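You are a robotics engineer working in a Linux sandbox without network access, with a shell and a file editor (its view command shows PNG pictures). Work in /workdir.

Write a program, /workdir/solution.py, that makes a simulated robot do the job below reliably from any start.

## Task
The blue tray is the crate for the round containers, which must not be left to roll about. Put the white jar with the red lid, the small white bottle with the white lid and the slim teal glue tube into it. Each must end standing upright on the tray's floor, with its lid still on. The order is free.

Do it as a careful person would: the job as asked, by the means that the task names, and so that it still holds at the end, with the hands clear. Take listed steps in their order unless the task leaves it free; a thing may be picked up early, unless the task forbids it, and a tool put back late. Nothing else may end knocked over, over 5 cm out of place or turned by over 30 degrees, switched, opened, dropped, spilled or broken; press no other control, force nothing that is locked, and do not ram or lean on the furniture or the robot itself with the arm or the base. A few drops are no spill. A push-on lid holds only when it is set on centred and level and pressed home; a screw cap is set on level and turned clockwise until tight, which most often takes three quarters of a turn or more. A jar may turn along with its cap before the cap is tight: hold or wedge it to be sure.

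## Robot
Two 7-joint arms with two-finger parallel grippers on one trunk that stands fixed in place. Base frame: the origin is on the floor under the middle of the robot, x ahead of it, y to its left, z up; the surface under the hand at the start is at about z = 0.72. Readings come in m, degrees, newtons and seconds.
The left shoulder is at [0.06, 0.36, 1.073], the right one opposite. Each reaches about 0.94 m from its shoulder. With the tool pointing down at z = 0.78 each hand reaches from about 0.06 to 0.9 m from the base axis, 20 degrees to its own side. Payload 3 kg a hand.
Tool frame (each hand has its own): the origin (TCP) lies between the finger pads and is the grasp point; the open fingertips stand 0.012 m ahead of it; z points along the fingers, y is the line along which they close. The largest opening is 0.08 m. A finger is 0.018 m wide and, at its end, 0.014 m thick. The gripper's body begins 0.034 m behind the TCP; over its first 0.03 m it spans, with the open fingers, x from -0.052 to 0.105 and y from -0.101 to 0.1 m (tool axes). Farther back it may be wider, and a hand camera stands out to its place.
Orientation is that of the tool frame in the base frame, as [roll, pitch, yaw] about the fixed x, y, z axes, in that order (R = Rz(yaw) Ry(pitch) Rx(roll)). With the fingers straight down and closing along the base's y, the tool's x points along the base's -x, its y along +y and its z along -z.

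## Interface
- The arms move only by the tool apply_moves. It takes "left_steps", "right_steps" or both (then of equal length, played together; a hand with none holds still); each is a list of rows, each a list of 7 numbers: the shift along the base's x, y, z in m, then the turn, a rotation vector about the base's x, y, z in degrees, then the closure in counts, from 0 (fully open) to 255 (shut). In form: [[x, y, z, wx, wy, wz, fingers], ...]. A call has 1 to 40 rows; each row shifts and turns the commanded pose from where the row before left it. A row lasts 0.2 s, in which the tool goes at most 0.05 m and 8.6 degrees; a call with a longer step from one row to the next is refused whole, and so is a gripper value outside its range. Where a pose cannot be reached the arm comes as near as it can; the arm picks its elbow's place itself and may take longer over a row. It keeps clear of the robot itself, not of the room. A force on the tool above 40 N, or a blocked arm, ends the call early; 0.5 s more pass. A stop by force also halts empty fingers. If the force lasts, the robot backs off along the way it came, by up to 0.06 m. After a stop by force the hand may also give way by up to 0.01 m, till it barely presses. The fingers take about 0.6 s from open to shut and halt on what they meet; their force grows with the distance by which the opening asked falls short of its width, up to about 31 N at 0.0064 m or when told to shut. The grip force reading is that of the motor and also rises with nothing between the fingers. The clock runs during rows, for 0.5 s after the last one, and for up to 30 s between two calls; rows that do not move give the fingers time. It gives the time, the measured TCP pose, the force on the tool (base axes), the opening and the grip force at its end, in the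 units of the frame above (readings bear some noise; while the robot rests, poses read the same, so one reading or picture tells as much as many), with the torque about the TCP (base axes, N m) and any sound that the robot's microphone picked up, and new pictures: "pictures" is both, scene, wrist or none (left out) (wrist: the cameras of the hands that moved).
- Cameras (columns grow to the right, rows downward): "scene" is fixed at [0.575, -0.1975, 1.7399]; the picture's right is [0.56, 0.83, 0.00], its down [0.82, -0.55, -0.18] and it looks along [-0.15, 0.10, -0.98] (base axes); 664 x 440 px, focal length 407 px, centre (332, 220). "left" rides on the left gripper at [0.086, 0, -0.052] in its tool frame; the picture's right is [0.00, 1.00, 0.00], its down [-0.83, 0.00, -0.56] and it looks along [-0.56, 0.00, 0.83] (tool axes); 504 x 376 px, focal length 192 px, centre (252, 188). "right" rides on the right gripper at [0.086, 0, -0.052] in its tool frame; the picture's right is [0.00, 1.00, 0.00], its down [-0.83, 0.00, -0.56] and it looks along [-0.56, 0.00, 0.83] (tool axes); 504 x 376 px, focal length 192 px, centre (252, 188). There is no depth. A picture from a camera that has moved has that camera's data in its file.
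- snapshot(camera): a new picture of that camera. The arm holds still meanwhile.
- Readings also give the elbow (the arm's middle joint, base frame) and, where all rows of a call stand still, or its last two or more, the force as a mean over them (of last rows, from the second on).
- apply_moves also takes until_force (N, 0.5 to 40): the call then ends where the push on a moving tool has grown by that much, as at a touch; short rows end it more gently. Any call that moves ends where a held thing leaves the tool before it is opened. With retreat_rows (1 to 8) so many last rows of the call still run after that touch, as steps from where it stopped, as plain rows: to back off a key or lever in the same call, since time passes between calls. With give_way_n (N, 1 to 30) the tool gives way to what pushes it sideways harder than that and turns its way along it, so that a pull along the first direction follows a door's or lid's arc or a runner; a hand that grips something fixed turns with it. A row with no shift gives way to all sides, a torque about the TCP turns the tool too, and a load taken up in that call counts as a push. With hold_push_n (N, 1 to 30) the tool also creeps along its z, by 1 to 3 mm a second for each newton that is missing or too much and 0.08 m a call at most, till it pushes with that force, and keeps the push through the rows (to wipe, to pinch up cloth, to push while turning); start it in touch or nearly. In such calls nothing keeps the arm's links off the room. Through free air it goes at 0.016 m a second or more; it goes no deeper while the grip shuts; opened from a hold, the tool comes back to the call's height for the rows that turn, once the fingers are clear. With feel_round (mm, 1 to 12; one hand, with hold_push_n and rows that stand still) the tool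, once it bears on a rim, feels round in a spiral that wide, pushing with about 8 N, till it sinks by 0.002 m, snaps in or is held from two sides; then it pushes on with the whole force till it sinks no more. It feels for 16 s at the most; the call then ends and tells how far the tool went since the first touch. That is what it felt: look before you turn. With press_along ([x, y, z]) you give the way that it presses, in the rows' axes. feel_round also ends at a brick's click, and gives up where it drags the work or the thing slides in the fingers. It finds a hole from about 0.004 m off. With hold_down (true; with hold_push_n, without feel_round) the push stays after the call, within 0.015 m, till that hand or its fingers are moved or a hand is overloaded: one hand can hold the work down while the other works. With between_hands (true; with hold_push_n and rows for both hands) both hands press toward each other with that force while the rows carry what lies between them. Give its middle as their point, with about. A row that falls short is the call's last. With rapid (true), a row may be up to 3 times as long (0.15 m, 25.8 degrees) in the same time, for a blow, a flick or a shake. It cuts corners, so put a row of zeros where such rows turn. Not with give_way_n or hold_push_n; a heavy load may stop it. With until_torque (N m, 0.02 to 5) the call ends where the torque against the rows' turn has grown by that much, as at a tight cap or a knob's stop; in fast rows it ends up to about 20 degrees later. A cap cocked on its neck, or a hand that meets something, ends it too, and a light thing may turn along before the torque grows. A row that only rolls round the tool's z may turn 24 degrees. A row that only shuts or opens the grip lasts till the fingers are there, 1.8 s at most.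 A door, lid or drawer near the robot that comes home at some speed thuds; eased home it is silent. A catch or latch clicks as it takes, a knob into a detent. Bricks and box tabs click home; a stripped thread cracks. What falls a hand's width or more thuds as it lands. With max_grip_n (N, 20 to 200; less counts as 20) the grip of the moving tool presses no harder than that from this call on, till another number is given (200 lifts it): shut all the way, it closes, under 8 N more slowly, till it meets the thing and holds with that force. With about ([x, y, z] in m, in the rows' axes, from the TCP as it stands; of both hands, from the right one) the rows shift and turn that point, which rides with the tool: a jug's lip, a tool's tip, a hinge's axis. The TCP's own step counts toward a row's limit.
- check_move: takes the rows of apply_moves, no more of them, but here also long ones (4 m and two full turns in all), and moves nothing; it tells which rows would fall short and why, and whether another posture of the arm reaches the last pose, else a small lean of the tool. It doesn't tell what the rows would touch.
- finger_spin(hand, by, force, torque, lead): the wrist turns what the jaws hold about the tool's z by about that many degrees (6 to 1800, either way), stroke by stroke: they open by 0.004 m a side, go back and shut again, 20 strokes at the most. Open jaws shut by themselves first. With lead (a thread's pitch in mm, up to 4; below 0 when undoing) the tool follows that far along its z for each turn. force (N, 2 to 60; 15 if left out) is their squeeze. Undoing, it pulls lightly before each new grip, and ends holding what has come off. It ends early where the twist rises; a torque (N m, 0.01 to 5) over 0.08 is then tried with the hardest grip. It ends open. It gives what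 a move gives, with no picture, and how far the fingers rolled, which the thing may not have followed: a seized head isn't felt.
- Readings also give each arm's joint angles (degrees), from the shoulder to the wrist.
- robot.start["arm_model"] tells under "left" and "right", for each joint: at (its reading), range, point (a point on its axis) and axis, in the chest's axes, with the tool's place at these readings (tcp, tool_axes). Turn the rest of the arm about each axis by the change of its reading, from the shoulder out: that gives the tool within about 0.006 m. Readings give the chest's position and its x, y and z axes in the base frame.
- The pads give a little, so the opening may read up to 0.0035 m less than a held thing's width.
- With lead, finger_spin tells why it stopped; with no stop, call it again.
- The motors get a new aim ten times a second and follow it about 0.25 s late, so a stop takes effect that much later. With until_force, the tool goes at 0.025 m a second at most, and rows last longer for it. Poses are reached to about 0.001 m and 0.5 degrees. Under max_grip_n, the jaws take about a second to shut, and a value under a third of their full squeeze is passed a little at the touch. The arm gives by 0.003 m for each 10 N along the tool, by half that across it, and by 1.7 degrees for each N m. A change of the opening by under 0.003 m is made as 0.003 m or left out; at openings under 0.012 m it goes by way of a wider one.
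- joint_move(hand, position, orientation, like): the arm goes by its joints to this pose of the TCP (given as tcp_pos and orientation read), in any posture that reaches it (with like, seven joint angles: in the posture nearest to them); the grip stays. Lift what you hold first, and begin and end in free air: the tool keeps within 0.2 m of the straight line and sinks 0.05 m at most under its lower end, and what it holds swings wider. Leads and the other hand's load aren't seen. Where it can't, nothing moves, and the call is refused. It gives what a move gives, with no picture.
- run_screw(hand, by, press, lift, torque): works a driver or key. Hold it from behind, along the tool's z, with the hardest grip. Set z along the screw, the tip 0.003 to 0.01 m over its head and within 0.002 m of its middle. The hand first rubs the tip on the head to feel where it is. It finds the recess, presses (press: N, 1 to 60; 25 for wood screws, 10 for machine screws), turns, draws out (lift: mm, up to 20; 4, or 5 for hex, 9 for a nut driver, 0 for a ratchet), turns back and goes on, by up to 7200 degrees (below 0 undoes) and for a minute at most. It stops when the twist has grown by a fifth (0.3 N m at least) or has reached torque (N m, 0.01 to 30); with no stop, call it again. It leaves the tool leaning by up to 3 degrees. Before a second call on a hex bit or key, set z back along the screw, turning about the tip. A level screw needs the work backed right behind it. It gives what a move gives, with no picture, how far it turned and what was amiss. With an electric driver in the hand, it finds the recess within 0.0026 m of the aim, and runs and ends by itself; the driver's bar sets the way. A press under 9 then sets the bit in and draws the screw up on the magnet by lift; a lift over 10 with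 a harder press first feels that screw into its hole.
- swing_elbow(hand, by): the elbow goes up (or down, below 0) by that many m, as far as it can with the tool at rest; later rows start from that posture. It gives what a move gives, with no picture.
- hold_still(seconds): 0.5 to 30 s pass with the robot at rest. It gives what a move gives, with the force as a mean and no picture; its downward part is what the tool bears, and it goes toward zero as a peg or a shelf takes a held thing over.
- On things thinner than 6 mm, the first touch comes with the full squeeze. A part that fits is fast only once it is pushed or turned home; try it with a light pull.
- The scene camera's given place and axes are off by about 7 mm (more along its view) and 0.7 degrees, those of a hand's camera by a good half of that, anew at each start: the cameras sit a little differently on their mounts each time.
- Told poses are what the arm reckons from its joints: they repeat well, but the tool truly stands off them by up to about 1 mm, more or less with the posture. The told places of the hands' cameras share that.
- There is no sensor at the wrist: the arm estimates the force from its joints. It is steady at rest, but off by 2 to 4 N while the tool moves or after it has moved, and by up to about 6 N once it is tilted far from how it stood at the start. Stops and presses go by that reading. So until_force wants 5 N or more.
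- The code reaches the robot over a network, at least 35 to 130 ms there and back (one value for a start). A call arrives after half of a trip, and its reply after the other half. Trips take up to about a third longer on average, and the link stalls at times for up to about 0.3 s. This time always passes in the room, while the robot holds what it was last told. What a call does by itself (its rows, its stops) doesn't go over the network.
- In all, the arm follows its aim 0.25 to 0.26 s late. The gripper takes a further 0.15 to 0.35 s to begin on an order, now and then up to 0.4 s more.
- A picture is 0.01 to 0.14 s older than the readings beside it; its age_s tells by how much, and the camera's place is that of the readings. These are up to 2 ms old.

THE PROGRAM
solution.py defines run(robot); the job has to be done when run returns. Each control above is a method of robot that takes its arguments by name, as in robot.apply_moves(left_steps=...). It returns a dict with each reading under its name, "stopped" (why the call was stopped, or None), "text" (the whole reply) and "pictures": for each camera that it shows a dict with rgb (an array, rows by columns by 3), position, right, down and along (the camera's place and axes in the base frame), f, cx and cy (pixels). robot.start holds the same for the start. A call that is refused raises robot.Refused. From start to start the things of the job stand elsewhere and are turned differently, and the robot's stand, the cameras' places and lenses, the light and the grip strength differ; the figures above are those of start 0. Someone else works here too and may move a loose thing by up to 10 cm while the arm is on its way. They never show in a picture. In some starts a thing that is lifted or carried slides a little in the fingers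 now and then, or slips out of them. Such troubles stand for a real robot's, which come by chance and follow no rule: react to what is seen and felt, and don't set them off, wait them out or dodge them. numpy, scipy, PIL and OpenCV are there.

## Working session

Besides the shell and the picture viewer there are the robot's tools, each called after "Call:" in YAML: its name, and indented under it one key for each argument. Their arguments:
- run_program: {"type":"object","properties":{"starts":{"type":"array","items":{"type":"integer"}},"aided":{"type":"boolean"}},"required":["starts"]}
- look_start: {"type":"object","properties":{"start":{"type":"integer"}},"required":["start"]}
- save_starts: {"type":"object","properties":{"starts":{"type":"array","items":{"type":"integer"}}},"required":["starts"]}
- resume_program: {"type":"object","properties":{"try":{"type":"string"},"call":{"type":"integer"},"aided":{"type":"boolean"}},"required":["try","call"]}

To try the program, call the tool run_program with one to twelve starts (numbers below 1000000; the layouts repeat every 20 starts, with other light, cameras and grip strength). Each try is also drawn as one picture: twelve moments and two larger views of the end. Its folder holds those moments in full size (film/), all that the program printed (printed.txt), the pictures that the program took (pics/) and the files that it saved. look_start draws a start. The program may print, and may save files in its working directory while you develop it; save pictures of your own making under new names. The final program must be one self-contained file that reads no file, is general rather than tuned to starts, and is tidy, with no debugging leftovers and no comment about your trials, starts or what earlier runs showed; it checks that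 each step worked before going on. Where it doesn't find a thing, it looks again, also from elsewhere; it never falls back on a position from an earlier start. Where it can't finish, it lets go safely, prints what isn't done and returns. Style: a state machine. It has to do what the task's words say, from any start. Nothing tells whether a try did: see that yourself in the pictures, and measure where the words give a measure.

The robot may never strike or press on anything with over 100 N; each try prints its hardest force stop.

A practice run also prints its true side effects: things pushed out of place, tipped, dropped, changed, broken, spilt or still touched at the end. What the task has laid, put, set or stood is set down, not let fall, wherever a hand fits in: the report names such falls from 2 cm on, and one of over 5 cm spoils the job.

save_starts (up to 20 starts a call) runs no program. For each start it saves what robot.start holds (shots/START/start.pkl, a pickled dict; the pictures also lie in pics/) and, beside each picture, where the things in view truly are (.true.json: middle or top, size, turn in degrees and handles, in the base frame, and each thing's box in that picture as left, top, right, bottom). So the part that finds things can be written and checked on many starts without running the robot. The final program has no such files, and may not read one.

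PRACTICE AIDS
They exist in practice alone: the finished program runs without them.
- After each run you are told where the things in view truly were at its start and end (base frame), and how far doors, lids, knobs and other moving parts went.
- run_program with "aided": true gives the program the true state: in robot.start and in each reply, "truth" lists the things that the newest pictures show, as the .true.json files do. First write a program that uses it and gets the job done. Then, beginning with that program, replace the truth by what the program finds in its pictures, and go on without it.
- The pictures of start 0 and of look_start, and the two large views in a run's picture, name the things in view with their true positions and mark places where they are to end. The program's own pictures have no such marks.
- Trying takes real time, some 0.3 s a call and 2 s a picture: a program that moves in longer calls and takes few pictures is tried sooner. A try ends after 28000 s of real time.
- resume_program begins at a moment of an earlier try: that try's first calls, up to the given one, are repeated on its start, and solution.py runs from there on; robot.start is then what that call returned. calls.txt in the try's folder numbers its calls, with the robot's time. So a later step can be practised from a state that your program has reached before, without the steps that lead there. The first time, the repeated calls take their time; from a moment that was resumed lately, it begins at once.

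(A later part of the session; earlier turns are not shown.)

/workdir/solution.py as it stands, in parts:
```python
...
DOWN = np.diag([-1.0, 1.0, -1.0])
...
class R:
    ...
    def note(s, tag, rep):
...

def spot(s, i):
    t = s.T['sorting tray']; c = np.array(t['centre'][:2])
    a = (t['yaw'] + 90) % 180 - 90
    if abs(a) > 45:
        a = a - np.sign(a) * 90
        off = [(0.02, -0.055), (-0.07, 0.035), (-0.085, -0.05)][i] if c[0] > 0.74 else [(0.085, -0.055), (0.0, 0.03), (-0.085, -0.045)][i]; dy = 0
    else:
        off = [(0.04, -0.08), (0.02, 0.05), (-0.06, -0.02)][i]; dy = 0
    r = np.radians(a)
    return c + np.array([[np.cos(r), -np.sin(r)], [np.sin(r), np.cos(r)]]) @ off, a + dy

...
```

View /workdir/dev/a.png

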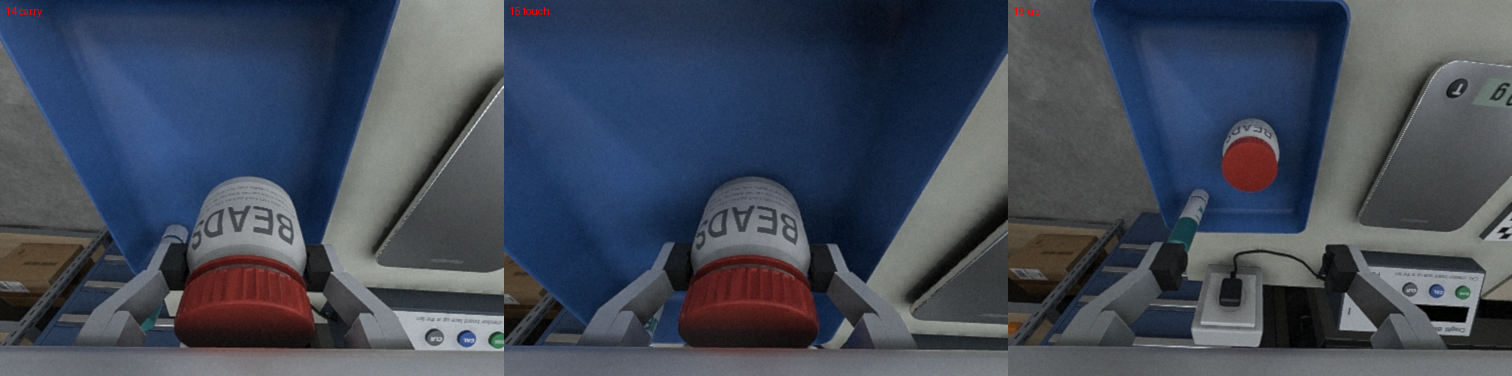

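```bash
cd /workdir; cat > dev/data.py <<'E'
import pickle, glob, numpy as np
def runs(pat='runs/00[234]_*'):
    return sorted(glob.glob(pat), key=lambda d:(int(d.split('start')[1]), d))
def load(d): return pickle.load(open(d+'/log.pkl','rb'))
E
cat > dev/pads.py <<'E'
import sys; sys.path.insert(0,'dev')
from data import *
import cv2
from scipy.spatial.transform import Rotation as Rot
tiles=[];res=[]
for d in runs():
    log=load(d)
    ims=[rep['pictures']['right']['rgb'].max(2) for tag,rep,T in log if rep['right_finger_gap']>0.0795 and not tag.startswith('down')]
    m=np.percentile(ims,85,axis=0).astype(np.uint8)
    tiles.append(cv2.resize(m[230:376,120:400],None,fx=1.25,fy=1.25))
    cs=[]
    for x0 in (135,315):
        w=cv2.GaussianBlur(m,(0,0),0.8)[230:315,x0:x0+65].astype(float)
        lo=np.percentile(w,12); hi=np.percentile(w,70)
        k=(w<lo+0.35*(hi-lo)).astype(np.uint8)
        k=cv2.morphologyEx(k,cv2.MORPH_OPEN,np.ones((5,5),np.uint8))
        n,l,st,c=cv2.connectedComponentsWithStats(k); i=1+st[1:,4].argmax()
        cs.append([c[i][0]+x0,c[i][1]+230,st[i,4],lo])
    rep=log[2][1]; p=rep['pictures']['right']; M=Rot.from_euler('xyz',rep['right_orientation'],degrees=True).as_matrix()
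    print(d,np.round(cs,1).ravel(), np.round(M.T@(p['position']-rep['right_tcp_pos']),4),np.round(M.T@p['along'],3),p['f'],rep['right_finger_gap'])
    res.append(np.ravel(cs))
print(np.mean(res,0),np.std(res,0))
cv2.imwrite('dev/a.png',np.vstack([np.hstack(tiles[i:i+4]) for i in range(0,20,4)]))
E
python3 dev/pads.py
```

```text
runs/002_start0 [ 171.6  269.  1174.    35.   347.2  269.4 1314.    32. ] [ 0.0868 -0.0004 -0.052 ] [-0.563  0.002  0.827] 192.1 0.0802
runs/002_start1 [ 170.   268.4 1274.    44.   354.4  269.3 1510.    33. ] [ 0.0865  0.001  -0.0523] [-0.562  0.     0.827] 192.1 0.0799
runs/003_start2 [ 147.4  273.4 1335.    52.   342.8  275.9 1750.    38. ] [ 0.0862  0.0007 -0.0525] [-0.563  0.001  0.827] 192.1 0.08
runs/003_start3 [ 150.6  284.9 1556.    51.   349.7  287.3 1799.    41. ] [ 0.0872 -0.0001 -0.0527] [-0.562  0.002  0.827] 192.1 0.0799
runs/003_start4 [ 155.1  273.9 1667.    45.   359.1  276.4 1932.    36. ] [ 0.0869 -0.0006 -0.0527] [-0.563 -0.001  0.827] 192.1 0.0802
runs/003_start5 [ 158.9  279.5 1573.    42.   354.1  283.4 1914.    34. ] [ 0.0864 -0.0007 -0.0523] [-0.563  0.001  0.827] 192.1 0.08
runs/003_start6 [ 156.1  279.2 1734.    56.   358.9  281.9 1979.    41. ] [ 0.0871 -0.0002 -0.0526] [-0.561 -0.     0.828] 192.1 0.0801
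runs/003_start7 [ 162.6  273.  1450.    44.   352.2  273.6 1518.    33. ] [ 0.0869  0.0004 -0.0524] [-0.562  0.     0.827] 192.1 0.0802
runs/003_start8 [ 150.6  278.5 1555.    37.   349.2  281.5 1945.    31. ] [ 0.0864  0.0007 -0.0524] [-0.563  0.002  0.827] 192.1 0.08
runs/003_start9 [ 164.1  266.3 1289.    48.   349.6  274.8 1868.    42. ] [ 0.0864 -0.0011 -0.0525] [-0.56  -0.001  0.828] 192.1 0.0801
runs/004_start10 [ 157.2  266.8 1403.    35.   339.5  266.3 1367.    30. ] [ 0.0867 -0.0007 -0.0523] [-0.562  0.     0.827] 192.1 0.08
runs/004_start11 [ 165.2  269.8 1139.    51.   334.5  269.6 1160.    49. ] [ 0.0855  0.     -0.0526] [-0.563 -0.001  0.826] 192.1 0.08
runs/004_start12 [ 161.1  271.5 1253.    48.   347.1  281.7 1986.    45. ] [ 0.0863 -0.001  -0.0526] [-0.561  0.002  0.828] 192.1 0.0801
runs/004_start13 [ 153.3  270.6 1623.    35.   352.2  272.  1713.    27. ] [ 0.086  -0.0004 -0.0522] [-0.563  0.002  0.827] 192.1 0.0801
runs/004_start14 [ 160.1  267.6 1399.    34.   347.9  268.1 1491.    29. ] [ 0.0856  0.     -0.0525] [-0.561  0.     0.828] 192.1 0.0801
runs/004_start15 [ 158.8  268.4 1454.    42.   350.8  275.8 1998.    36. ] [ 0.0873  0.0002 -0.0526] [-0.561  0.001  0.828] 192.1 0.08
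runs/004_start16 [ 152.9  278.8 1601.    41.   348.5  280.2 1795.    33. ] [ 0.086  -0.0005 -0.0524] [-0.562 -0.     0.827] 192.1 0.0799
runs/004_start17 [ 151.2  272.9 1561.    48.9  351.3  275.9 1817.    36. ] [ 0.0872  0.0006 -0.0528] [-0.563  0.     0.827] 192.1 0.0801
runs/004_start18 [ 155.9  266.  1344.    40.   337.   268.3 1347.    37. ] [ 0.0858  0.0003 -0.0526] [-0.563  0.     0.826] 192.1 0.0799
runs/004_start19 [ 160.6  270.8 1242.    37.   344.3  279.  1693.    36. ] [ 0.0868 -0.0003 -0.0524] [-0.561  0.     0.828] 192.1 0.0799
[ 158.17040986  272.47298485 1431.3          43.294       348.51331187
  275.52154813 1694.8          35.95      ] [  6.31152642   5.12809178 167.98008811   6.42979658   6.30620591
   5.7935013  250.99812748   5.3802881 ]
```

View /workdir/dev/a.png

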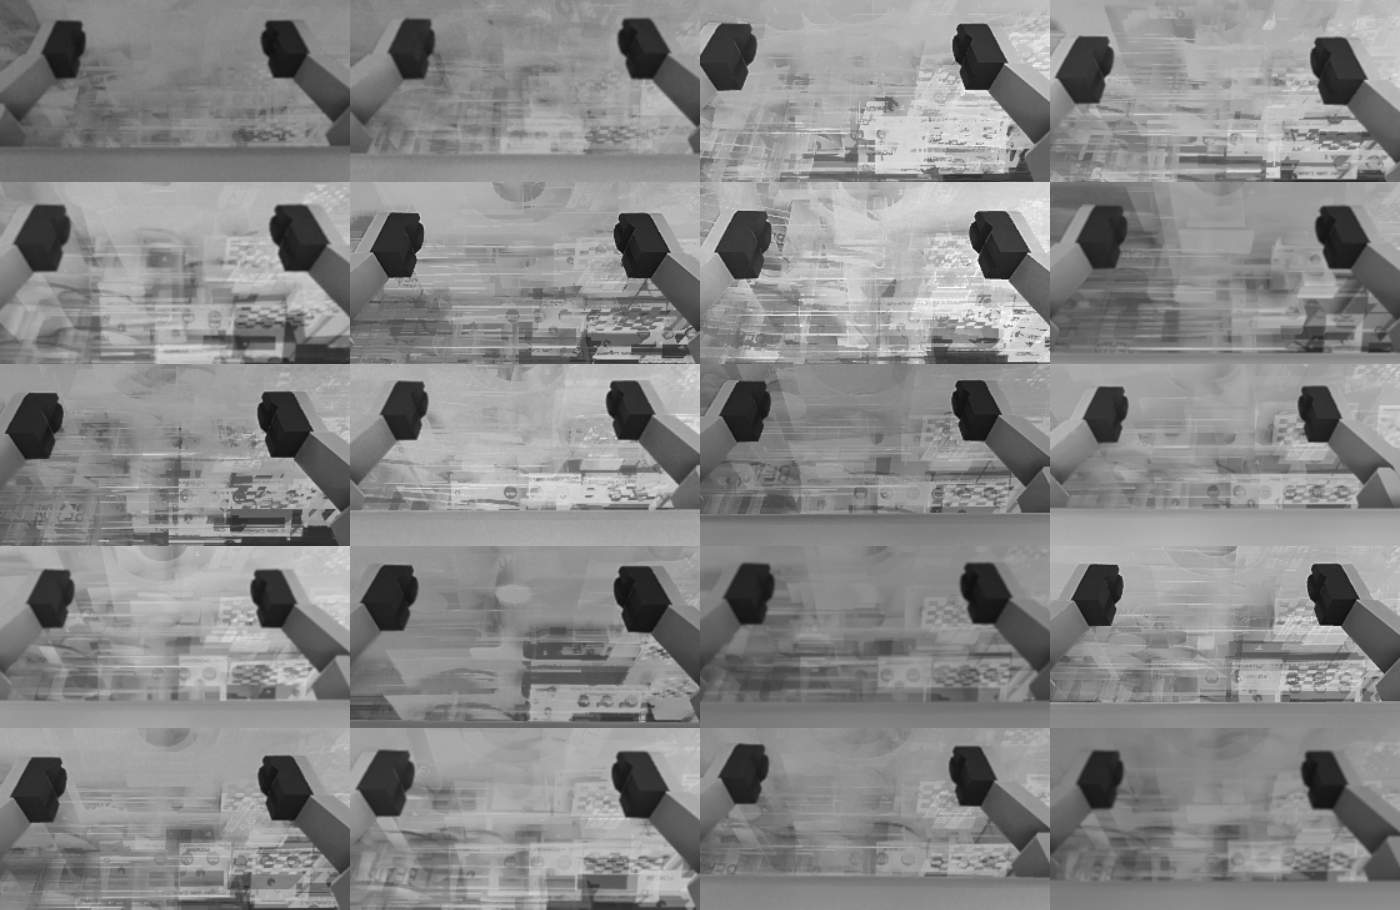

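```bash
cd /workdir; cat > dev/col.py <<'E'
import sys; sys.path.insert(0,'dev')
from data import *
import cv2
def proj(p,P):
    d=np.atleast_2d(P)-p['position']; z=d@p['along']
    return np.stack([p['cx']+p['f']*(d@p['right'])/z,p['cy']+p['f']*(d@p['down'])/z],1)
tiles=[]
for d in runs()[1:]:
    log=load(d); out=[]
    for tag,rep,T in log:
        if tag=='survey':
            p=rep['pictures']['right']; im=cv2.GaussianBlur(p['rgb'].astype(np.float32),(0,0),1.0)+4
            L=np.log(im); ch=np.stack([L[...,0]-L[...,1],L[...,2]-L[...,1],L[...,1]],-1)
            g=np.array([[x,y,0.72] for x in np.arange(.35,.6,.01) for y in np.arange(-.2,.25,.01)]); uv=proj(p,g).round().astype(int)
            ok=(uv[:,0]>=0)&(uv[:,0]<504)&(uv[:,1]>=0)&(uv[:,1]<376)
            ref=np.median(ch[uv[ok,1],uv[ok,0]],0)
            def at(P):
                u=proj(p,np.array(P))[0].round().astype(int); return np.round(np.median(ch[u[1]-2:u[1]+3,u[0]-2:u[0]+3].reshape(-1,3),0)-ref,2)
            c=lambda n,z:T[n]['centre'][:2]+[z]
            try: print(d[-7:],np.round(ref,2),'pill',at(c('pill bottle',.773)),'jar',at(c('bead pot',.791)),'glue',at(c('glue stick',.805)),'tray',at(c('sorting tray',.724)),'floor',at([.4,-.45,.72]))
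            except Exception as e: print(e)
            r=ch-ref
            if len(tiles)<9 and int(d.split('start')[1])%2: tiles.append(np.clip(np.stack([r[...,1]*700+100,0*r[...,0]+100+r[...,2]*40,r[...,0]*700+100],-1),0,255).astype(np.uint8))
            break
cv2.imwrite('dev/a.png',np.vstack([np.hstack(tiles[i:i+3]) for i in range(0,9,3)]))
E
python3 dev/col.py
```

```text
_start1 [ 0.03 -0.12  4.9 ] pill [-0.    0.07  0.22] jar [ 0.98 -0.08 -0.9 ] glue [-0.52  0.09 -0.34] tray [-0.5   0.53 -0.43] floor [ 0.    0.03 -0.29]
_start2 [-0.04 -0.03  5.12] pill [-0.01  0.07  0.19] jar [ 0.97 -0.06 -0.87] glue [-0.58  0.1  -0.27] tray [-0.5   0.51 -0.48] floor [ 0.    0.06 -0.39]
_start3 [-0.   -0.1   5.16] pill [-0.    0.08  0.17] jar [ 0.97 -0.07 -0.93] glue [-0.61  0.08 -0.44] tray [-0.5   0.53 -0.52] floor [ 0.    0.04 -0.27]
_start4 [-0.   -0.08  5.16] pill [-0.01  0.07  0.13] jar [ 0.95 -0.06 -0.89] glue [-0.52  0.1  -0.59] tray [-0.48  0.52 -0.42] floor [ 0.01  0.04 -0.23]
_start5 [ 0.02 -0.13  5.07] pill [-0.    0.08  0.08] jar [ 0.97 -0.08 -0.96] glue [-0.41  0.1  -0.24] tray [-0.52  0.53 -0.51] floor [ 0.    0.04 -0.26]
_start6 [ 0.02 -0.12  5.14] pill [-0.01  0.08  0.17] jar [ 0.98 -0.07 -0.93] glue [-0.6   0.09 -0.31] tray [-0.51  0.52 -0.5 ] floor [ 0.    0.05 -0.36]
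_start7 [ 0.02 -0.1   5.02] pill [-0.    0.08  0.18] jar [ 0.98 -0.07 -0.88] glue [-0.44  0.11 -0.3 ] tray [-0.51  0.54 -0.53] floor [ 0.01  0.05 -0.39]
_start8 [ 0.01 -0.09  5.01] pill [-0.01  0.08  0.07] jar [ 0.98 -0.05 -1.02] glue [-0.65  0.11 -0.55] tray [-0.5   0.53 -0.47] floor [ 0.    0.05 -0.3 ]
_start9 [-0.02 -0.1   5.06] pill [-0.01  0.07  0.12] jar [ 0.96 -0.08 -0.86] glue [-0.56  0.1  -0.4 ] tray [-0.48  0.5  -0.37] floor [ 0.    0.03 -0.22]
start10 [ 0.   -0.08  4.89] pill [-0.01  0.07  0.15] jar [ 0.98 -0.06 -0.89] glue [-0.54  0.11 -0.32] tray [-0.47  0.53 -0.43] floor [ 0.01  0.04 -0.21]
start11 [ 0.02 -0.15  5.08] pill [-0.    0.08  0.17] jar [ 0.87 -0.04 -0.77] glue [-0.51  0.09 -0.33] tray [-0.51  0.53 -0.46] floor [ 0.01  0.03 -0.2 ]
start12 [ 0.05 -0.11  5.19] pill [-0.    0.08  0.01] jar [ 0.96 -0.06 -0.94] glue [-0.41  0.1  -0.14] tray [-0.5   0.53 -0.5 ] floor [ 0.    0.04 -0.31]
start13 [-0.01 -0.08  4.96] pill [-0.    0.07  0.12] jar [ 0.98 -0.06 -0.87] glue [-0.59  0.1  -0.43] tray [-0.51  0.53 -0.45] floor [ 0.    0.04 -0.26]
start14 [ 0.02 -0.08  4.93] pill [-0.01  0.08  0.13] jar [ 0.9  -0.03 -0.83] glue [-0.37  0.11 -0.08] tray [-0.51  0.53 -0.45] floor [-0.    0.03 -0.19]
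start15 [ 0.   -0.09  5.13] pill [-0.01  0.08  0.13] jar [ 0.89 -0.04 -0.76] glue [-0.5   0.1  -0.34] tray [-0.5   0.52 -0.42] floor [ 0.01  0.04 -0.23]
'sorting tray'
start17 [ 0.02 -0.09  4.98] pill [-0.    0.07  0.2 ] jar [ 0.86 -0.03 -0.72] glue [-0.65  0.1  -0.27] tray [-0.5   0.52 -0.41] floor [-0.    0.03 -0.16]
start18 [-0.02 -0.05  5.  ] pill [-0.    0.07  0.17] jar [ 0.89 -0.03 -0.8 ] glue [-0.46  0.11 -0.22] tray [-0.49  0.52 -0.44] floor [ 0.    0.04 -0.17]
start19 [ 0.02 -0.09  4.88] pill [-0.01  0.08  0.16] jar [ 1.01 -0.07 -0.93] glue [-0.49  0.11 -0.26] tray [-0.51  0.54 -0.48] floor [ 0.01  0.06 -0.43]
```

View /workdir/dev/a.png

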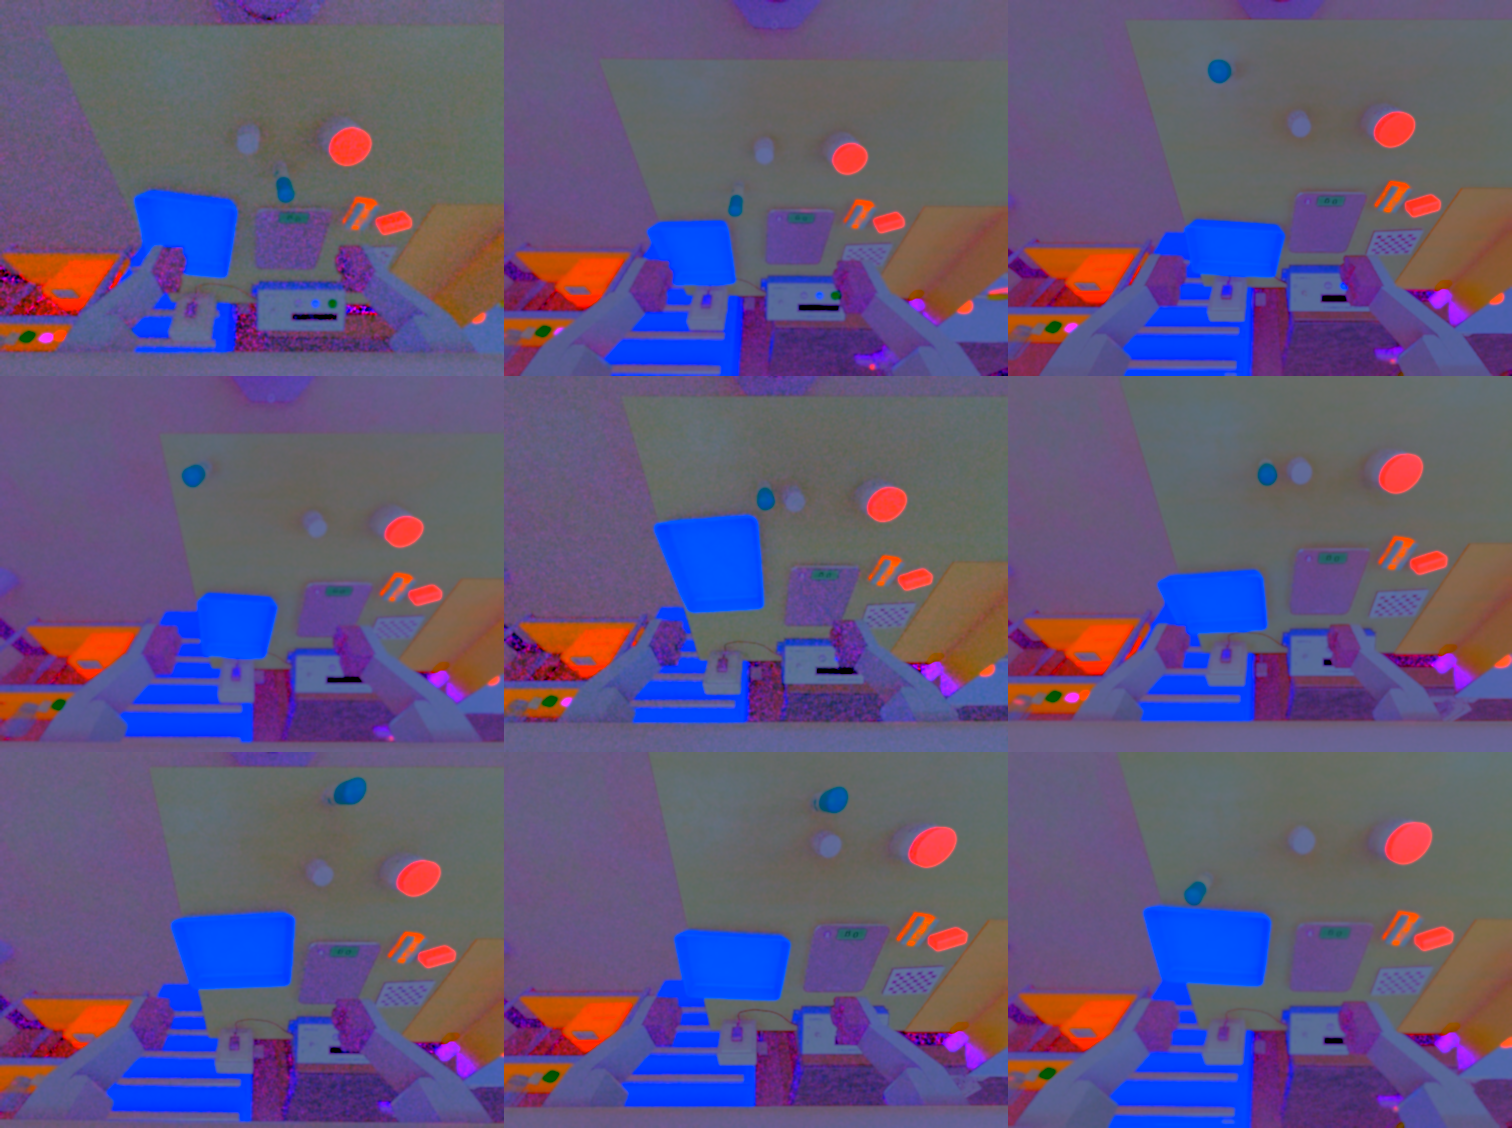

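```bash
cd /workdir; cat > dev/col2.py <<'E'
import sys; sys.path.insert(0,'dev')
from data import *
import cv2
rows=[]
for d in ['runs/002_start0','runs/003_start9','runs/004_start12','runs/004_start18']:
    log=load(d); t1=[];t2=[]
    k=[i for i,l in enumerate(log) if l[0]=='high pill bottle'][0]
    for i,(cx,cy,w) in zip((k,k+1,k+2,k+3),((252,130,50),(252,200,70),(252,270,90),(252,270,90))):
        p=log[i][1]['pictures']['right']; im=cv2.GaussianBlur(p['rgb'].astype(np.float32),(0,0),1.2)+4
        L=np.log(im); b=L[...,2]-L[...,1]; b=b-np.median(b[:150])
        sl=(slice(cy-w,cy+w),slice(cx-w,cx+w))
        t1.append(cv2.resize(p['rgb'][sl][...,::-1],(190,190),interpolation=cv2.INTER_CUBIC))
        t1.append(cv2.resize(cv2.cvtColor(np.clip(b[sl]*2000+60,0,255).astype(np.uint8),cv2.COLOR_GRAY2BGR),(190,190)))
    rows.append(np.hstack(t1))
cv2.imwrite('dev/a.png',np.vstack(rows))
E
python3 dev/col2.py
```

```text
(no output)
```

View /workdir/dev/a.png

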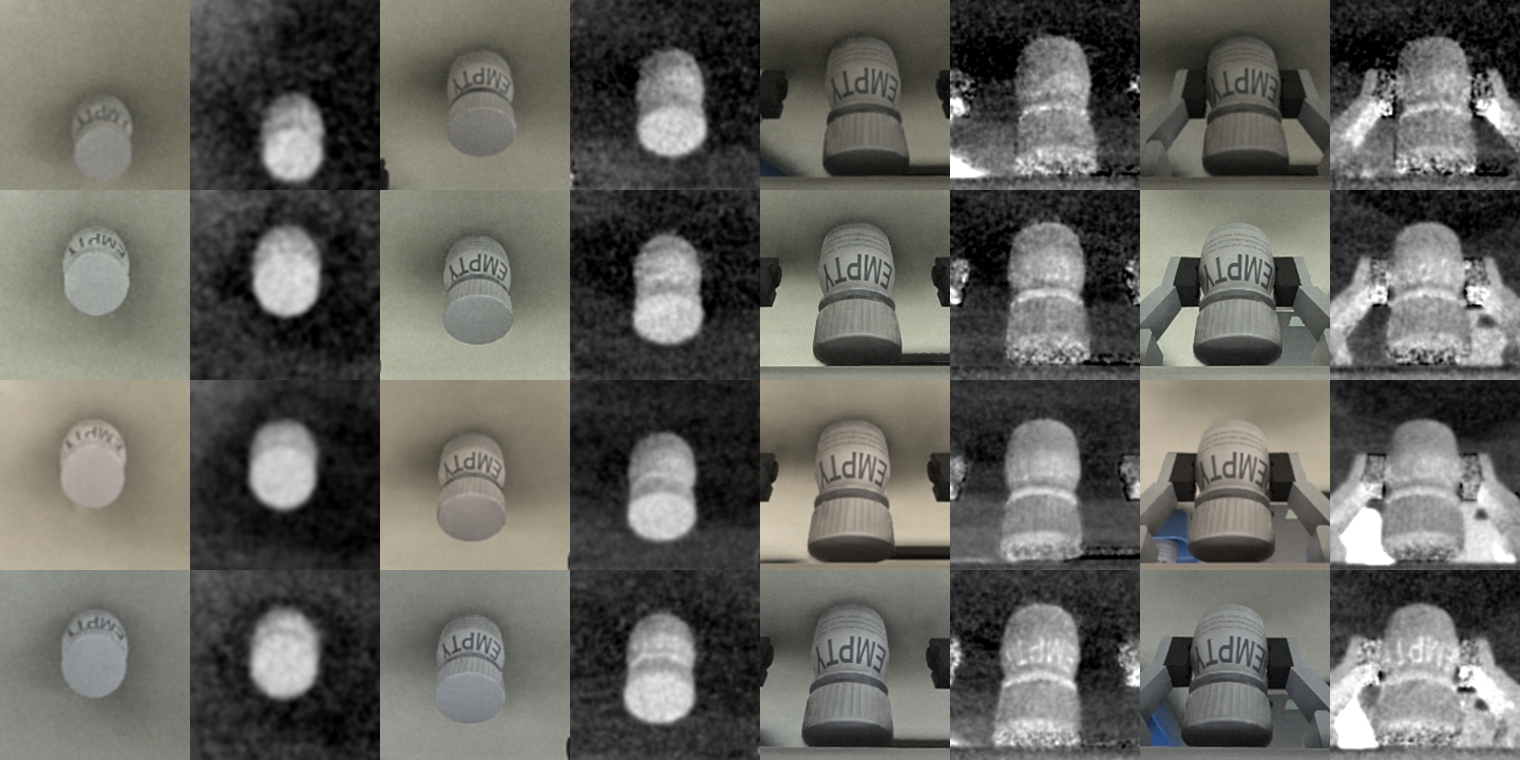

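```bash
cd /workdir; cat > dev/fitprof.py <<'E'
import sys; sys.path.insert(0,'dev')
from data import *
import cv2, json
from scipy.spatial.transform import Rotation as Rot
from scipy.optimize import least_squares
from scipy.ndimage import map_coordinates
# camera truth by edge points of red lid / teal cap / white bottle
PROF={'bead pot':[('white',[(0,.027),(.004,.030),(.048,.030),(.055,.026)]),('red',[(.054,.0262),(.0695,.0262),(.071,.025)])],
'pill bottle':[('white',[(0,.016),(.003,.0185),(.032,.0185),(.037,.0155)]),('white',[(.037,.0158),(.052,.0158),(.053,.015)])],
'glue stick':[('white',[(0,.0115),(.055,.0118)]),('teal',[(.055,.0123),(.092,.0123),(.096,.009),(.097,.005)])]}
A=np.linspace(0,2*np.pi,40,endpoint=False)
def maps(rgb,ref):
    L=np.log(cv2.GaussianBlur(rgb.astype(np.float32),(0,0),1.0)+4); r=L[...,0]-L[...,1]-ref[0]; b=L[...,2]-L[...,1]-ref[1]
    c=lambda x:np.clip(x,-1,1)
    red=c((r-.36)/.2); teal=np.minimum(c((-r-.2)/.12),c((.3-b)/.08))
    white=np.minimum(c((b-.02)/.02),np.minimum(c((.2-np.abs(r+.03))/.1),c((.3-b)/.1)))
    return dict(red=red,teal=teal,white=white)
def cam(rep,e):
    p=rep['pictures']['right']; R=np.stack([p['right'],p['down'],p['along']],1)
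    M=Rot.from_euler('xyz',rep['right_orientation'],degrees=True).as_matrix()
    return p['position']+M@e[:3], R@Rot.from_rotvec(e[3:]).as_matrix()
def proj(c,P):
    d=(P-c[0])@c[1]; return d[:,:2]/d[:,2:]*192.1+[252,188]
def hulls(c,foot,prof):
    return [(m,cv2.convexHull(proj(c,np.concatenate([foot+np.stack([r*np.cos(A),r*np.sin(A),0*A+z],1) for z,r in rings])).astype(np.float32))[:,0].astype(float)) for m,rings in prof]
def polyint(C,h):
    q=np.roll(h,-1,0); t=(np.arange(6)+.5)/6
    pts=(h[:,None]+(q-h)[:,None]*t[None,:,None]).reshape(-1,2); dy=np.repeat((q-h)[:,1]/6,6)
    v=map_coordinates(C,[pts[:,1],pts[:,0]-.5],order=1,mode='nearest')
    return abs(0)+np.sum(v*dy)*np.sign(cv2.contourArea(h.astype(np.float32),True))
def views(d):
    log=load(d); im=[l for l in log if l[0].startswith('hover')][0][1]['pictures']['right']['rgb']
    im=[l for l in log if l[0]=='hover pill bottle'][0][1]['pictures']['right']['rgb']
    L=np.log(cv2.GaussianBlur(im.astype(np.float32),(0,0),1.0)+4)[:230,150:]; ref=[np.median(L[...,0]-L[...,1]),np.median(L[...,2]-L[...,1])]
    out=[]
    for tag,rep,T in log:
        w=tag.split(' ',1)
        if w[0] in('high','hover','down') and T[w[1]]['tilt']==0:
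            m=maps(rep['pictures']['right']['rgb'],ref)
            for k in m: m[k][338:]=0
            out.append((w[0],w[1],rep,np.array(T[w[1]]['centre'][:2]+[.72]),m))
    return out
def lidscore(V,e,PROF):
    s=0
    for kind,n,rep,foot,m,C in V:
        if n=='pill bottle': continue
        mat,h=hulls(cam(rep,e),foot,PROF[n])[1]
        s+=polyint(C,h)/cv2.arcLength(h.astype(np.float32),True)
    return s
if __name__=='__main__':
    from scipy.optimize import minimize
    allV={}
    for d in runs():
        allV[d]=[v+(np.cumsum(v[4][PROF[v[1]][1][0]],1),) for v in views(d)]
    E={d:np.zeros(6) for d in allV}
    def mk(p):
        P=dict(PROF)
        P['bead pot']=[PROF['bead pot'][0],('red',[(p[0],p[1]),(p[2]-.0015,p[1]),(p[2],p[1]-.001)])]
        P['glue stick']=[PROF['glue stick'][0],('teal',[(p[3],p[4]),(p[5]-.005,p[4]),(p[5]-.001,p[6]),(p[5],.004)])]
        return P
    p=np.array([.054,.0262,.071,.055,.0123,.097,.009])
    for it in range(2):
        for d,V in allV.items():
            sc=np.array([.001]*3+[.003]*3)
            r=minimize(lambda x:-lidscore(V,x*sc,mk(p))+0.02*np.sum(x[3:]**2),E[d]/sc,method='BFGS',options=dict(eps=.05,maxiter=25)); E[d]=r.x*sc
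            if it==1: print(d,np.round(E[d][:3]*1000,1),np.round(np.degrees(E[d][3:]),2))
        free=[0,3,4,6]
        def f(x):
            q=p.copy(); q[free]=x/1000; return -sum(lidscore(V,E[d],mk(q)) for d,V in allV.items())
        r=minimize(f,p[free]*1000,method='BFGS',options=dict(eps=.05,maxiter=10)); p[free]=r.x/1000; print(p)
    print(np.mean(list(E.values()),0),np.std(list(E.values()),0))
    pickle.dump(E,open('dev/camtruth.pkl','wb'))
    tiles=[]
    for d in ['runs/003_start9','runs/004_start12']:
        for kind,n,rep,foot,m,C in allV[d]:
            if kind=='high': continue
            im=cv2.resize(rep['pictures']['right']['rgb'][...,::-1],None,fx=2,fy=2,interpolation=cv2.INTER_CUBIC)
            for mat,h in hulls(cam(rep,E[d]),foot,mk(p)[n]): cv2.polylines(im,[np.round((h*2+.5)*16).astype(np.int32)],True,(0,255,255),1,cv2.LINE_AA,4)
            tiles.append(im[330:730,345:665] if kind=='down' else im[200:600,345:665])
    cv2.imwrite('dev/a.png',np.vstack([np.hstack(tiles[i:i+4]) for i in range(0,12,4)]))
E
time python3 dev/fitprof.py
```

```text
[0.05429473 0.0262     0.071      0.06000779 0.0120799  0.097
 0.00589297]
runs/002_start0 [ 7.  -3.2 -6.2] [-0.35  0.09  0.1 ]
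runs/002_start1 [ 4.2 -5.2 -3.6] [-0.3  -0.04  0.08]
runs/003_start2 [-0.9  3.3  1.3] [-0.18  0.26  0.09]
runs/003_start3 [3.5 1.4 0.4] [ 0.16 -0.05 -0.19]
runs/003_start4 [-2.7 -1.2  2.8] [-0.19  0.06  0.07]
runs/003_start5 [ 5.1 -1.   0.6] [-0.14 -0.2  -0.25]
runs/003_start6 [ 0.1 -1.7  1.5] [-0.04 -0.07  0.01]
runs/003_start7 [ 0.2 -2.5 -0.4] [-0.25 -0.12 -0.09]
runs/003_start8 [2.3 1.5 0. ] [-0.61  0.28  0.16]
runs/003_start9 [ 3.4  0.2 -4.8] [-0.34  0.14  0.05]
runs/004_start10 [ 0.8  2.3 -3. ] [-0.02  0.25  0.12]
runs/004_start11 [ 6.5  1.3 -0.9] [-0.13  0.22  0.21]
runs/004_start12 [ 7.2  1.8 -2.7] [-0.71  0.24  0.07]
runs/004_start13 [-2.8  0.1  2.2] [-0.51 -0.1  -0.17]
runs/004_start14 [ 1.4 -1.  -2.2] [-0.56  0.14  0.24]
runs/004_start15 [-0.8 -1.  -1.6] [-0.16  0.06  0.1 ]
runs/004_start16 [-0.   0.8  4.1] [-0.09  0.3   0.26]
runs/004_start17 [-0.4  0.2  0.8] [-0.04  0.01 -0.01]
runs/004_start18 [ 3.   2.4 -3.6] [-0.02 -0.13 -0.39]
runs/004_start19 [ 5.7  1.8 -3.8] [-0.38 -0.07 -0.32]
[0.05484747 0.0262     0.071      0.06030951 0.01208544 0.097
 0.00618583]
[ 2.13988649e-03  1.01148230e-05 -9.49062916e-04 -4.22948270e-03
  1.10833402e-03  1.28058314e-04] [0.00303031 0.00207821 0.00266679 0.00384683 0.00266319 0.0031396 ]
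real	0m35.528s
user	0m34.331s
sys	0m0.884s
```

View /workdir/dev/a.png

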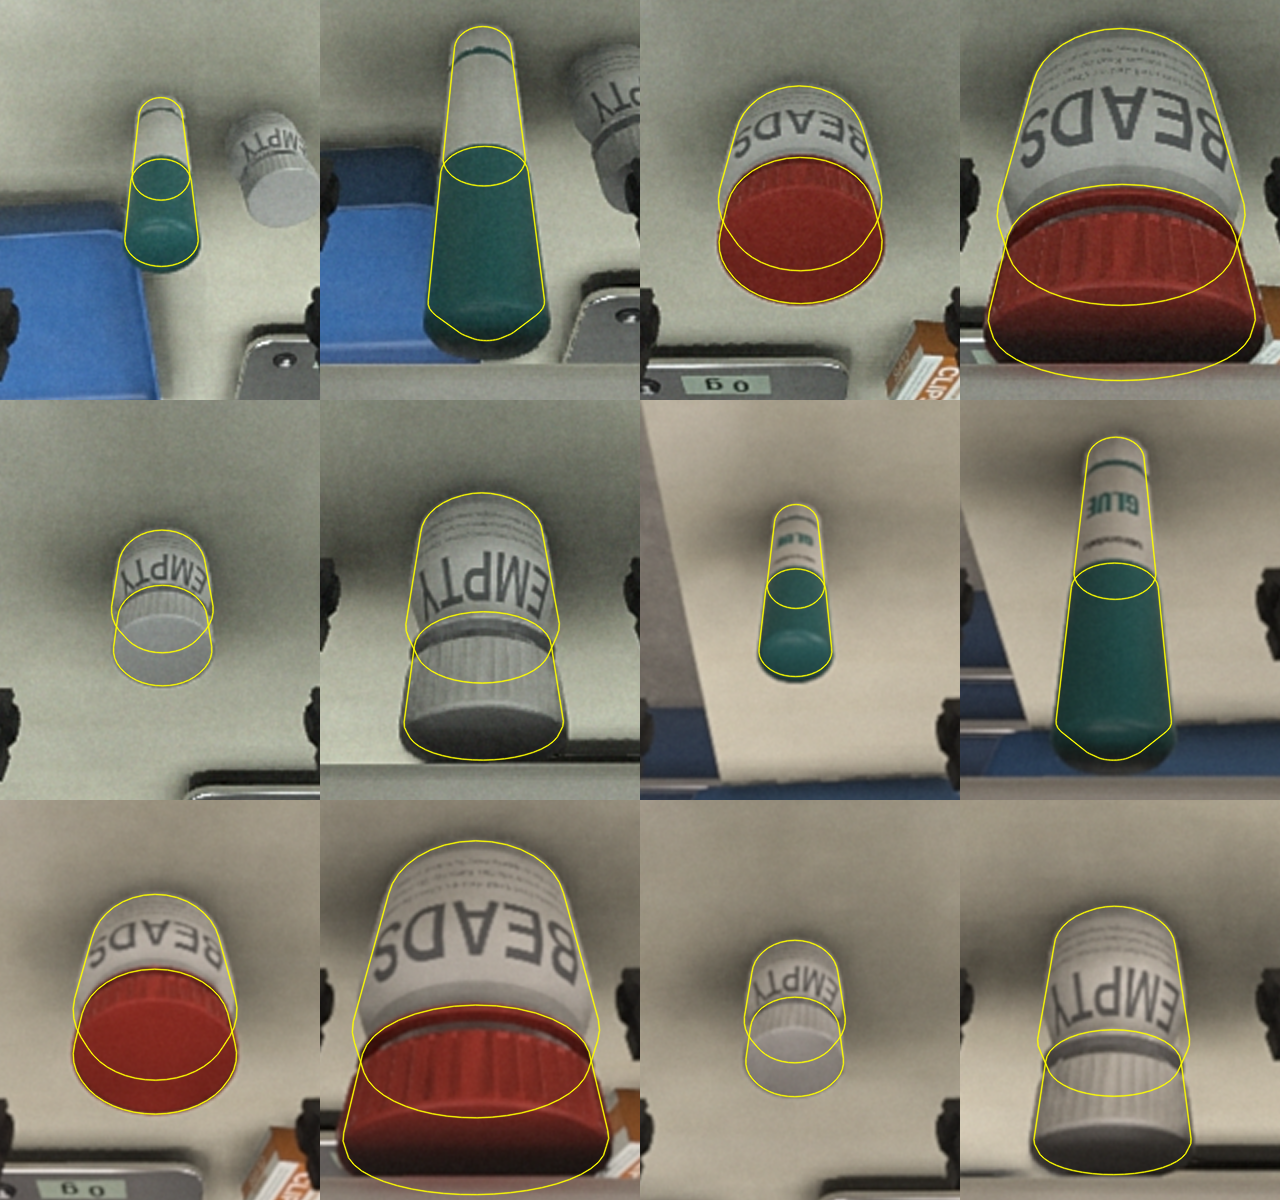

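```bash
cd /workdir; cp solution.py dev/explore.py; python3 - <<'E'
s=open('solution.py').read()
i=s.index('def spot(')
s=s[:i]+'''
def att(head, tilt):
    h, t = np.radians([head, tilt]); u = np.array([np.cos(h), np.sin(h), 0]); up = np.array([0, 0, 1.])
    x = u * np.cos(t) + up * np.sin(t); z = -up * np.cos(t) + u * np.sin(t)
    return np.stack([x, np.cross(z, x), z], 1)

def run(robot):
    s = R(robot)
    def go(tag, p, M, step=0.04, pic='none', **k):
        rows = s.rows('right', p, M, step)
        c = robot.check_move(right_steps=rows)
        if tag.startswith('pre'): open('out.txt', 'a').write(repr({a: b for a, b in c.items() if a != 'pictures'})[:600] + chr(10))
        rep = robot.apply_moves(right_steps=rows, pictures=pic, **k); s.note(tag, rep); return rep
    try:
        l = s.rows('left', [0.33, 0.5, 1.08], DOWN, 0, 14); r = s.rows('right', [0.40, -0.13, 0.95], DOWN, 0, 14)
        s.note('park', robot.apply_moves(left_steps=l, right_steps=r))
        s.grip['right'] = 140
        for tilt in (0, 40, 50, 60, 70, 80, 90):
            M = att(90, tilt)
            go('pre%d' % tilt, [0.40, -0.13, 0.84], M)
            go('probe%d' % tilt, [0.40, -0.13, 0.725], M, step=0.004, until_force=6, pic='both' if tilt in (60, 90) else 'none')
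            go('up', [0.40, -0.13, 0.86], M)
        go('back', [0.40, -0.13, 0.9], att(90, 0)); go('back', [0.40, -0.13, 0.9], att(180, 0)); go('back', [0.40, -0.13, 0.9], att(270, 0))
        for tilt in (-15, -25, -35, -45, -60):
            M = att(270, tilt)
            go('pre%d' % tilt, [0.40, -0.13, 0.85], M)
            go('probe%d' % tilt, [0.40, -0.13, 0.725], M, step=0.004, until_force=6, pic='both' if tilt == -45 else 'none')
            go('up', [0.40, -0.13, 0.86], M)
        print(robot.check_move(right_steps=[[0.6, 0, 0, 0, 0, 0, 0]]))
    finally:
        pickle.dump(s.log, open('log.pkl', 'wb'))
'''
open('solution.py','w').write(s)
E
```

```text
(no output)
```

Call:
run_program:
  starts: [3]
  aided: true

```text
start 3: the program ran to its end; ended at 121 s after 80 calls; force stops 3, the hardest at 40 N; side effects: none; picture: runs/005_start3/film.png
truly, at the start (base frame, m): bead pot middle [0.481, 0.087, 0.754], turned -90.0 degrees; sorting tray top [0.805, -0.244, 0.724], turned -88.0 degrees; pill bottle middle [0.481, -0.063, 0.745], turned -90.0 degrees; glue stick middle [0.577, -0.118, 0.768], turned -13.0 degrees; bead pot lid middle [0.481, 0.087, 0.785], turned -90.0 degrees; clip box middle [0.655, 0.178, 0.733], turned -10.0 degrees; kitchen scale tare button middle [0.664, -0.02, 0.739], slid to -0.0 (shut 0.0, open 0.002); pill bottle lid middle [0.481, -0.063, 0.767], turned -90.0 degrees; long toy block middle [0.68, 0.26, 0.735], turned -65.0 degrees; kitchen scale middle [0.75, 0.035, 0.729], turned -90.0 degrees; checker board middle [0.825, 0.25, 0.725], turned -86.0 degrees; sorting tray middle [0.805, -0.244, 0.74], turned -88.0 degrees; CAL button middle [0.972, 0.13, 0.771], slid to -0.0 (shut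 0.0, open 0.002); CLR button middle [0.972, 0.08, 0.771], slid to -0.0 (shut 0.0, open 0.002)
truly, at the end (base frame, m): bead pot middle [0.481, 0.087, 0.754], turned -90.0 degrees; sorting tray top [0.805, -0.244, 0.724], turned -88.0 degrees; pill bottle middle [0.481, -0.063, 0.745], turned -90.0 degrees; glue stick middle [0.577, -0.118, 0.768], turned -13.0 degrees; pill bottle lid middle [0.481, -0.063, 0.767], turned -90.0 degrees; bead pot lid middle [0.481, 0.087, 0.785], turned -90.0 degrees; kitchen scale tare button middle [0.664, -0.02, 0.739], slid to -0.0 (shut 0.0, open 0.002); kitchen scale middle [0.75, 0.035, 0.729], turned -90.0 degrees; clip box middle [0.655, 0.178, 0.733], turned -10.0 degrees; sorting tray middle [0.805, -0.244, 0.74], turned -88.0 degrees
truly, parts that move: kitchen scale tare button slides from 0 (shut) to 2 (open) mm: -0 at the start, -0 to -0 on the way, -0 at the end; CAL button slides from 0 (shut) to 2 (open) mm: -0 at the start, -0 to -0 on the way, -0 at the end; CLR button slides from 0 (shut) to 2 (open) mm: -0 at the start, -0 to -0 on the way, -0 at the end
{'stopped': None, 'text': 'right hand would fall short: row 1 (row 1: the arm is stretched; short by 0.144 m and 0.0 degrees; no clear posture reaches the last pose from here)', 'right hand would fall short': 'row 1 (row 1: the arm is stretched; short by 0.144 m and 0.0 degrees; no clear posture reaches the last pose from here)', 'truth': [{'name': 'bead pot', 'centre': [0.481, 0.087, 0.754], 'size': [0.06, 0.06, 0.068], 'yaw': -90.0, 'tilt': 0, 'foot_top_z': [0.72, 0.788]}, {'name': 'sorting tray', 'top': [0.805, -0.244, 0.724], 'size': [0.178, 0.228], 'yaw': -88.0}, {'name': 'pill bottle', 'centre': [0.481, -0.063, 0.745], 'size': [0.037, 0.037, 0.05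], 'yaw': -90.0, 'tilt': 0, 'foot_top_z': [0.72, 0.77]}, {'name': 'glue stick', 'centre': [0.577, -0.118, 0.768], 'size': [0.025, 0.024, 0.097], 'yaw': -13.0, 'tilt': 0, 'foot_top_z': [0.72, 0.817]}, {'name': 'pill bottle lid', 'centre': [0.481, -0.063, 0.767], 'size': [0.032, 0.032, 0.012], 'yaw': -90.0, 'tilt': 0, 'foot_top_z': [0.761, 0.773]}, {'name': 'bead pot lid', 'centre': [0.481, 0.087, 0.785], 'size': [0.053, 0.052, 0.012], 'yaw': -90.0, 'tilt': 0, 'foot_top_z': [0.779, 0.791]}, {'name': 'kitchen scale tare button', 'centre': [0.664, -0.02, 0.739], 'handles': [[0.664, -0.02, 0.741]], 'moves': 'slides', 'axis': [0.0, 0.0, -1.0], 'now': -0.0, 'shut_open': [0.0, 0.002]}, {'name': 'kitchen scale', 'centre': [0.75, 0.035, 0.729], 'size': [0.17, 0.22, 0.018], 'yaw': -90.0, 'tilt': 0, 'foot_top_z': [0.72, 0.738]}, {'name': 'clip box', 'centre': [0.655, 0.178, 0.733], 'size': [0.07, 0.045, 0.026], 'yaw': -10.0, 'tilt': 0, 'foot_top_z': [0.72, 0.746]}, {'name': 'sorting tray', 'centre': [0.805, -0.244, 0.74], 'size': [0.2, 0.25, 0.04], 'yaw': -88.0, 'tilt': 0, 'foot_top_z': [0.72, 0.76]}], 'pictures': {}}
```

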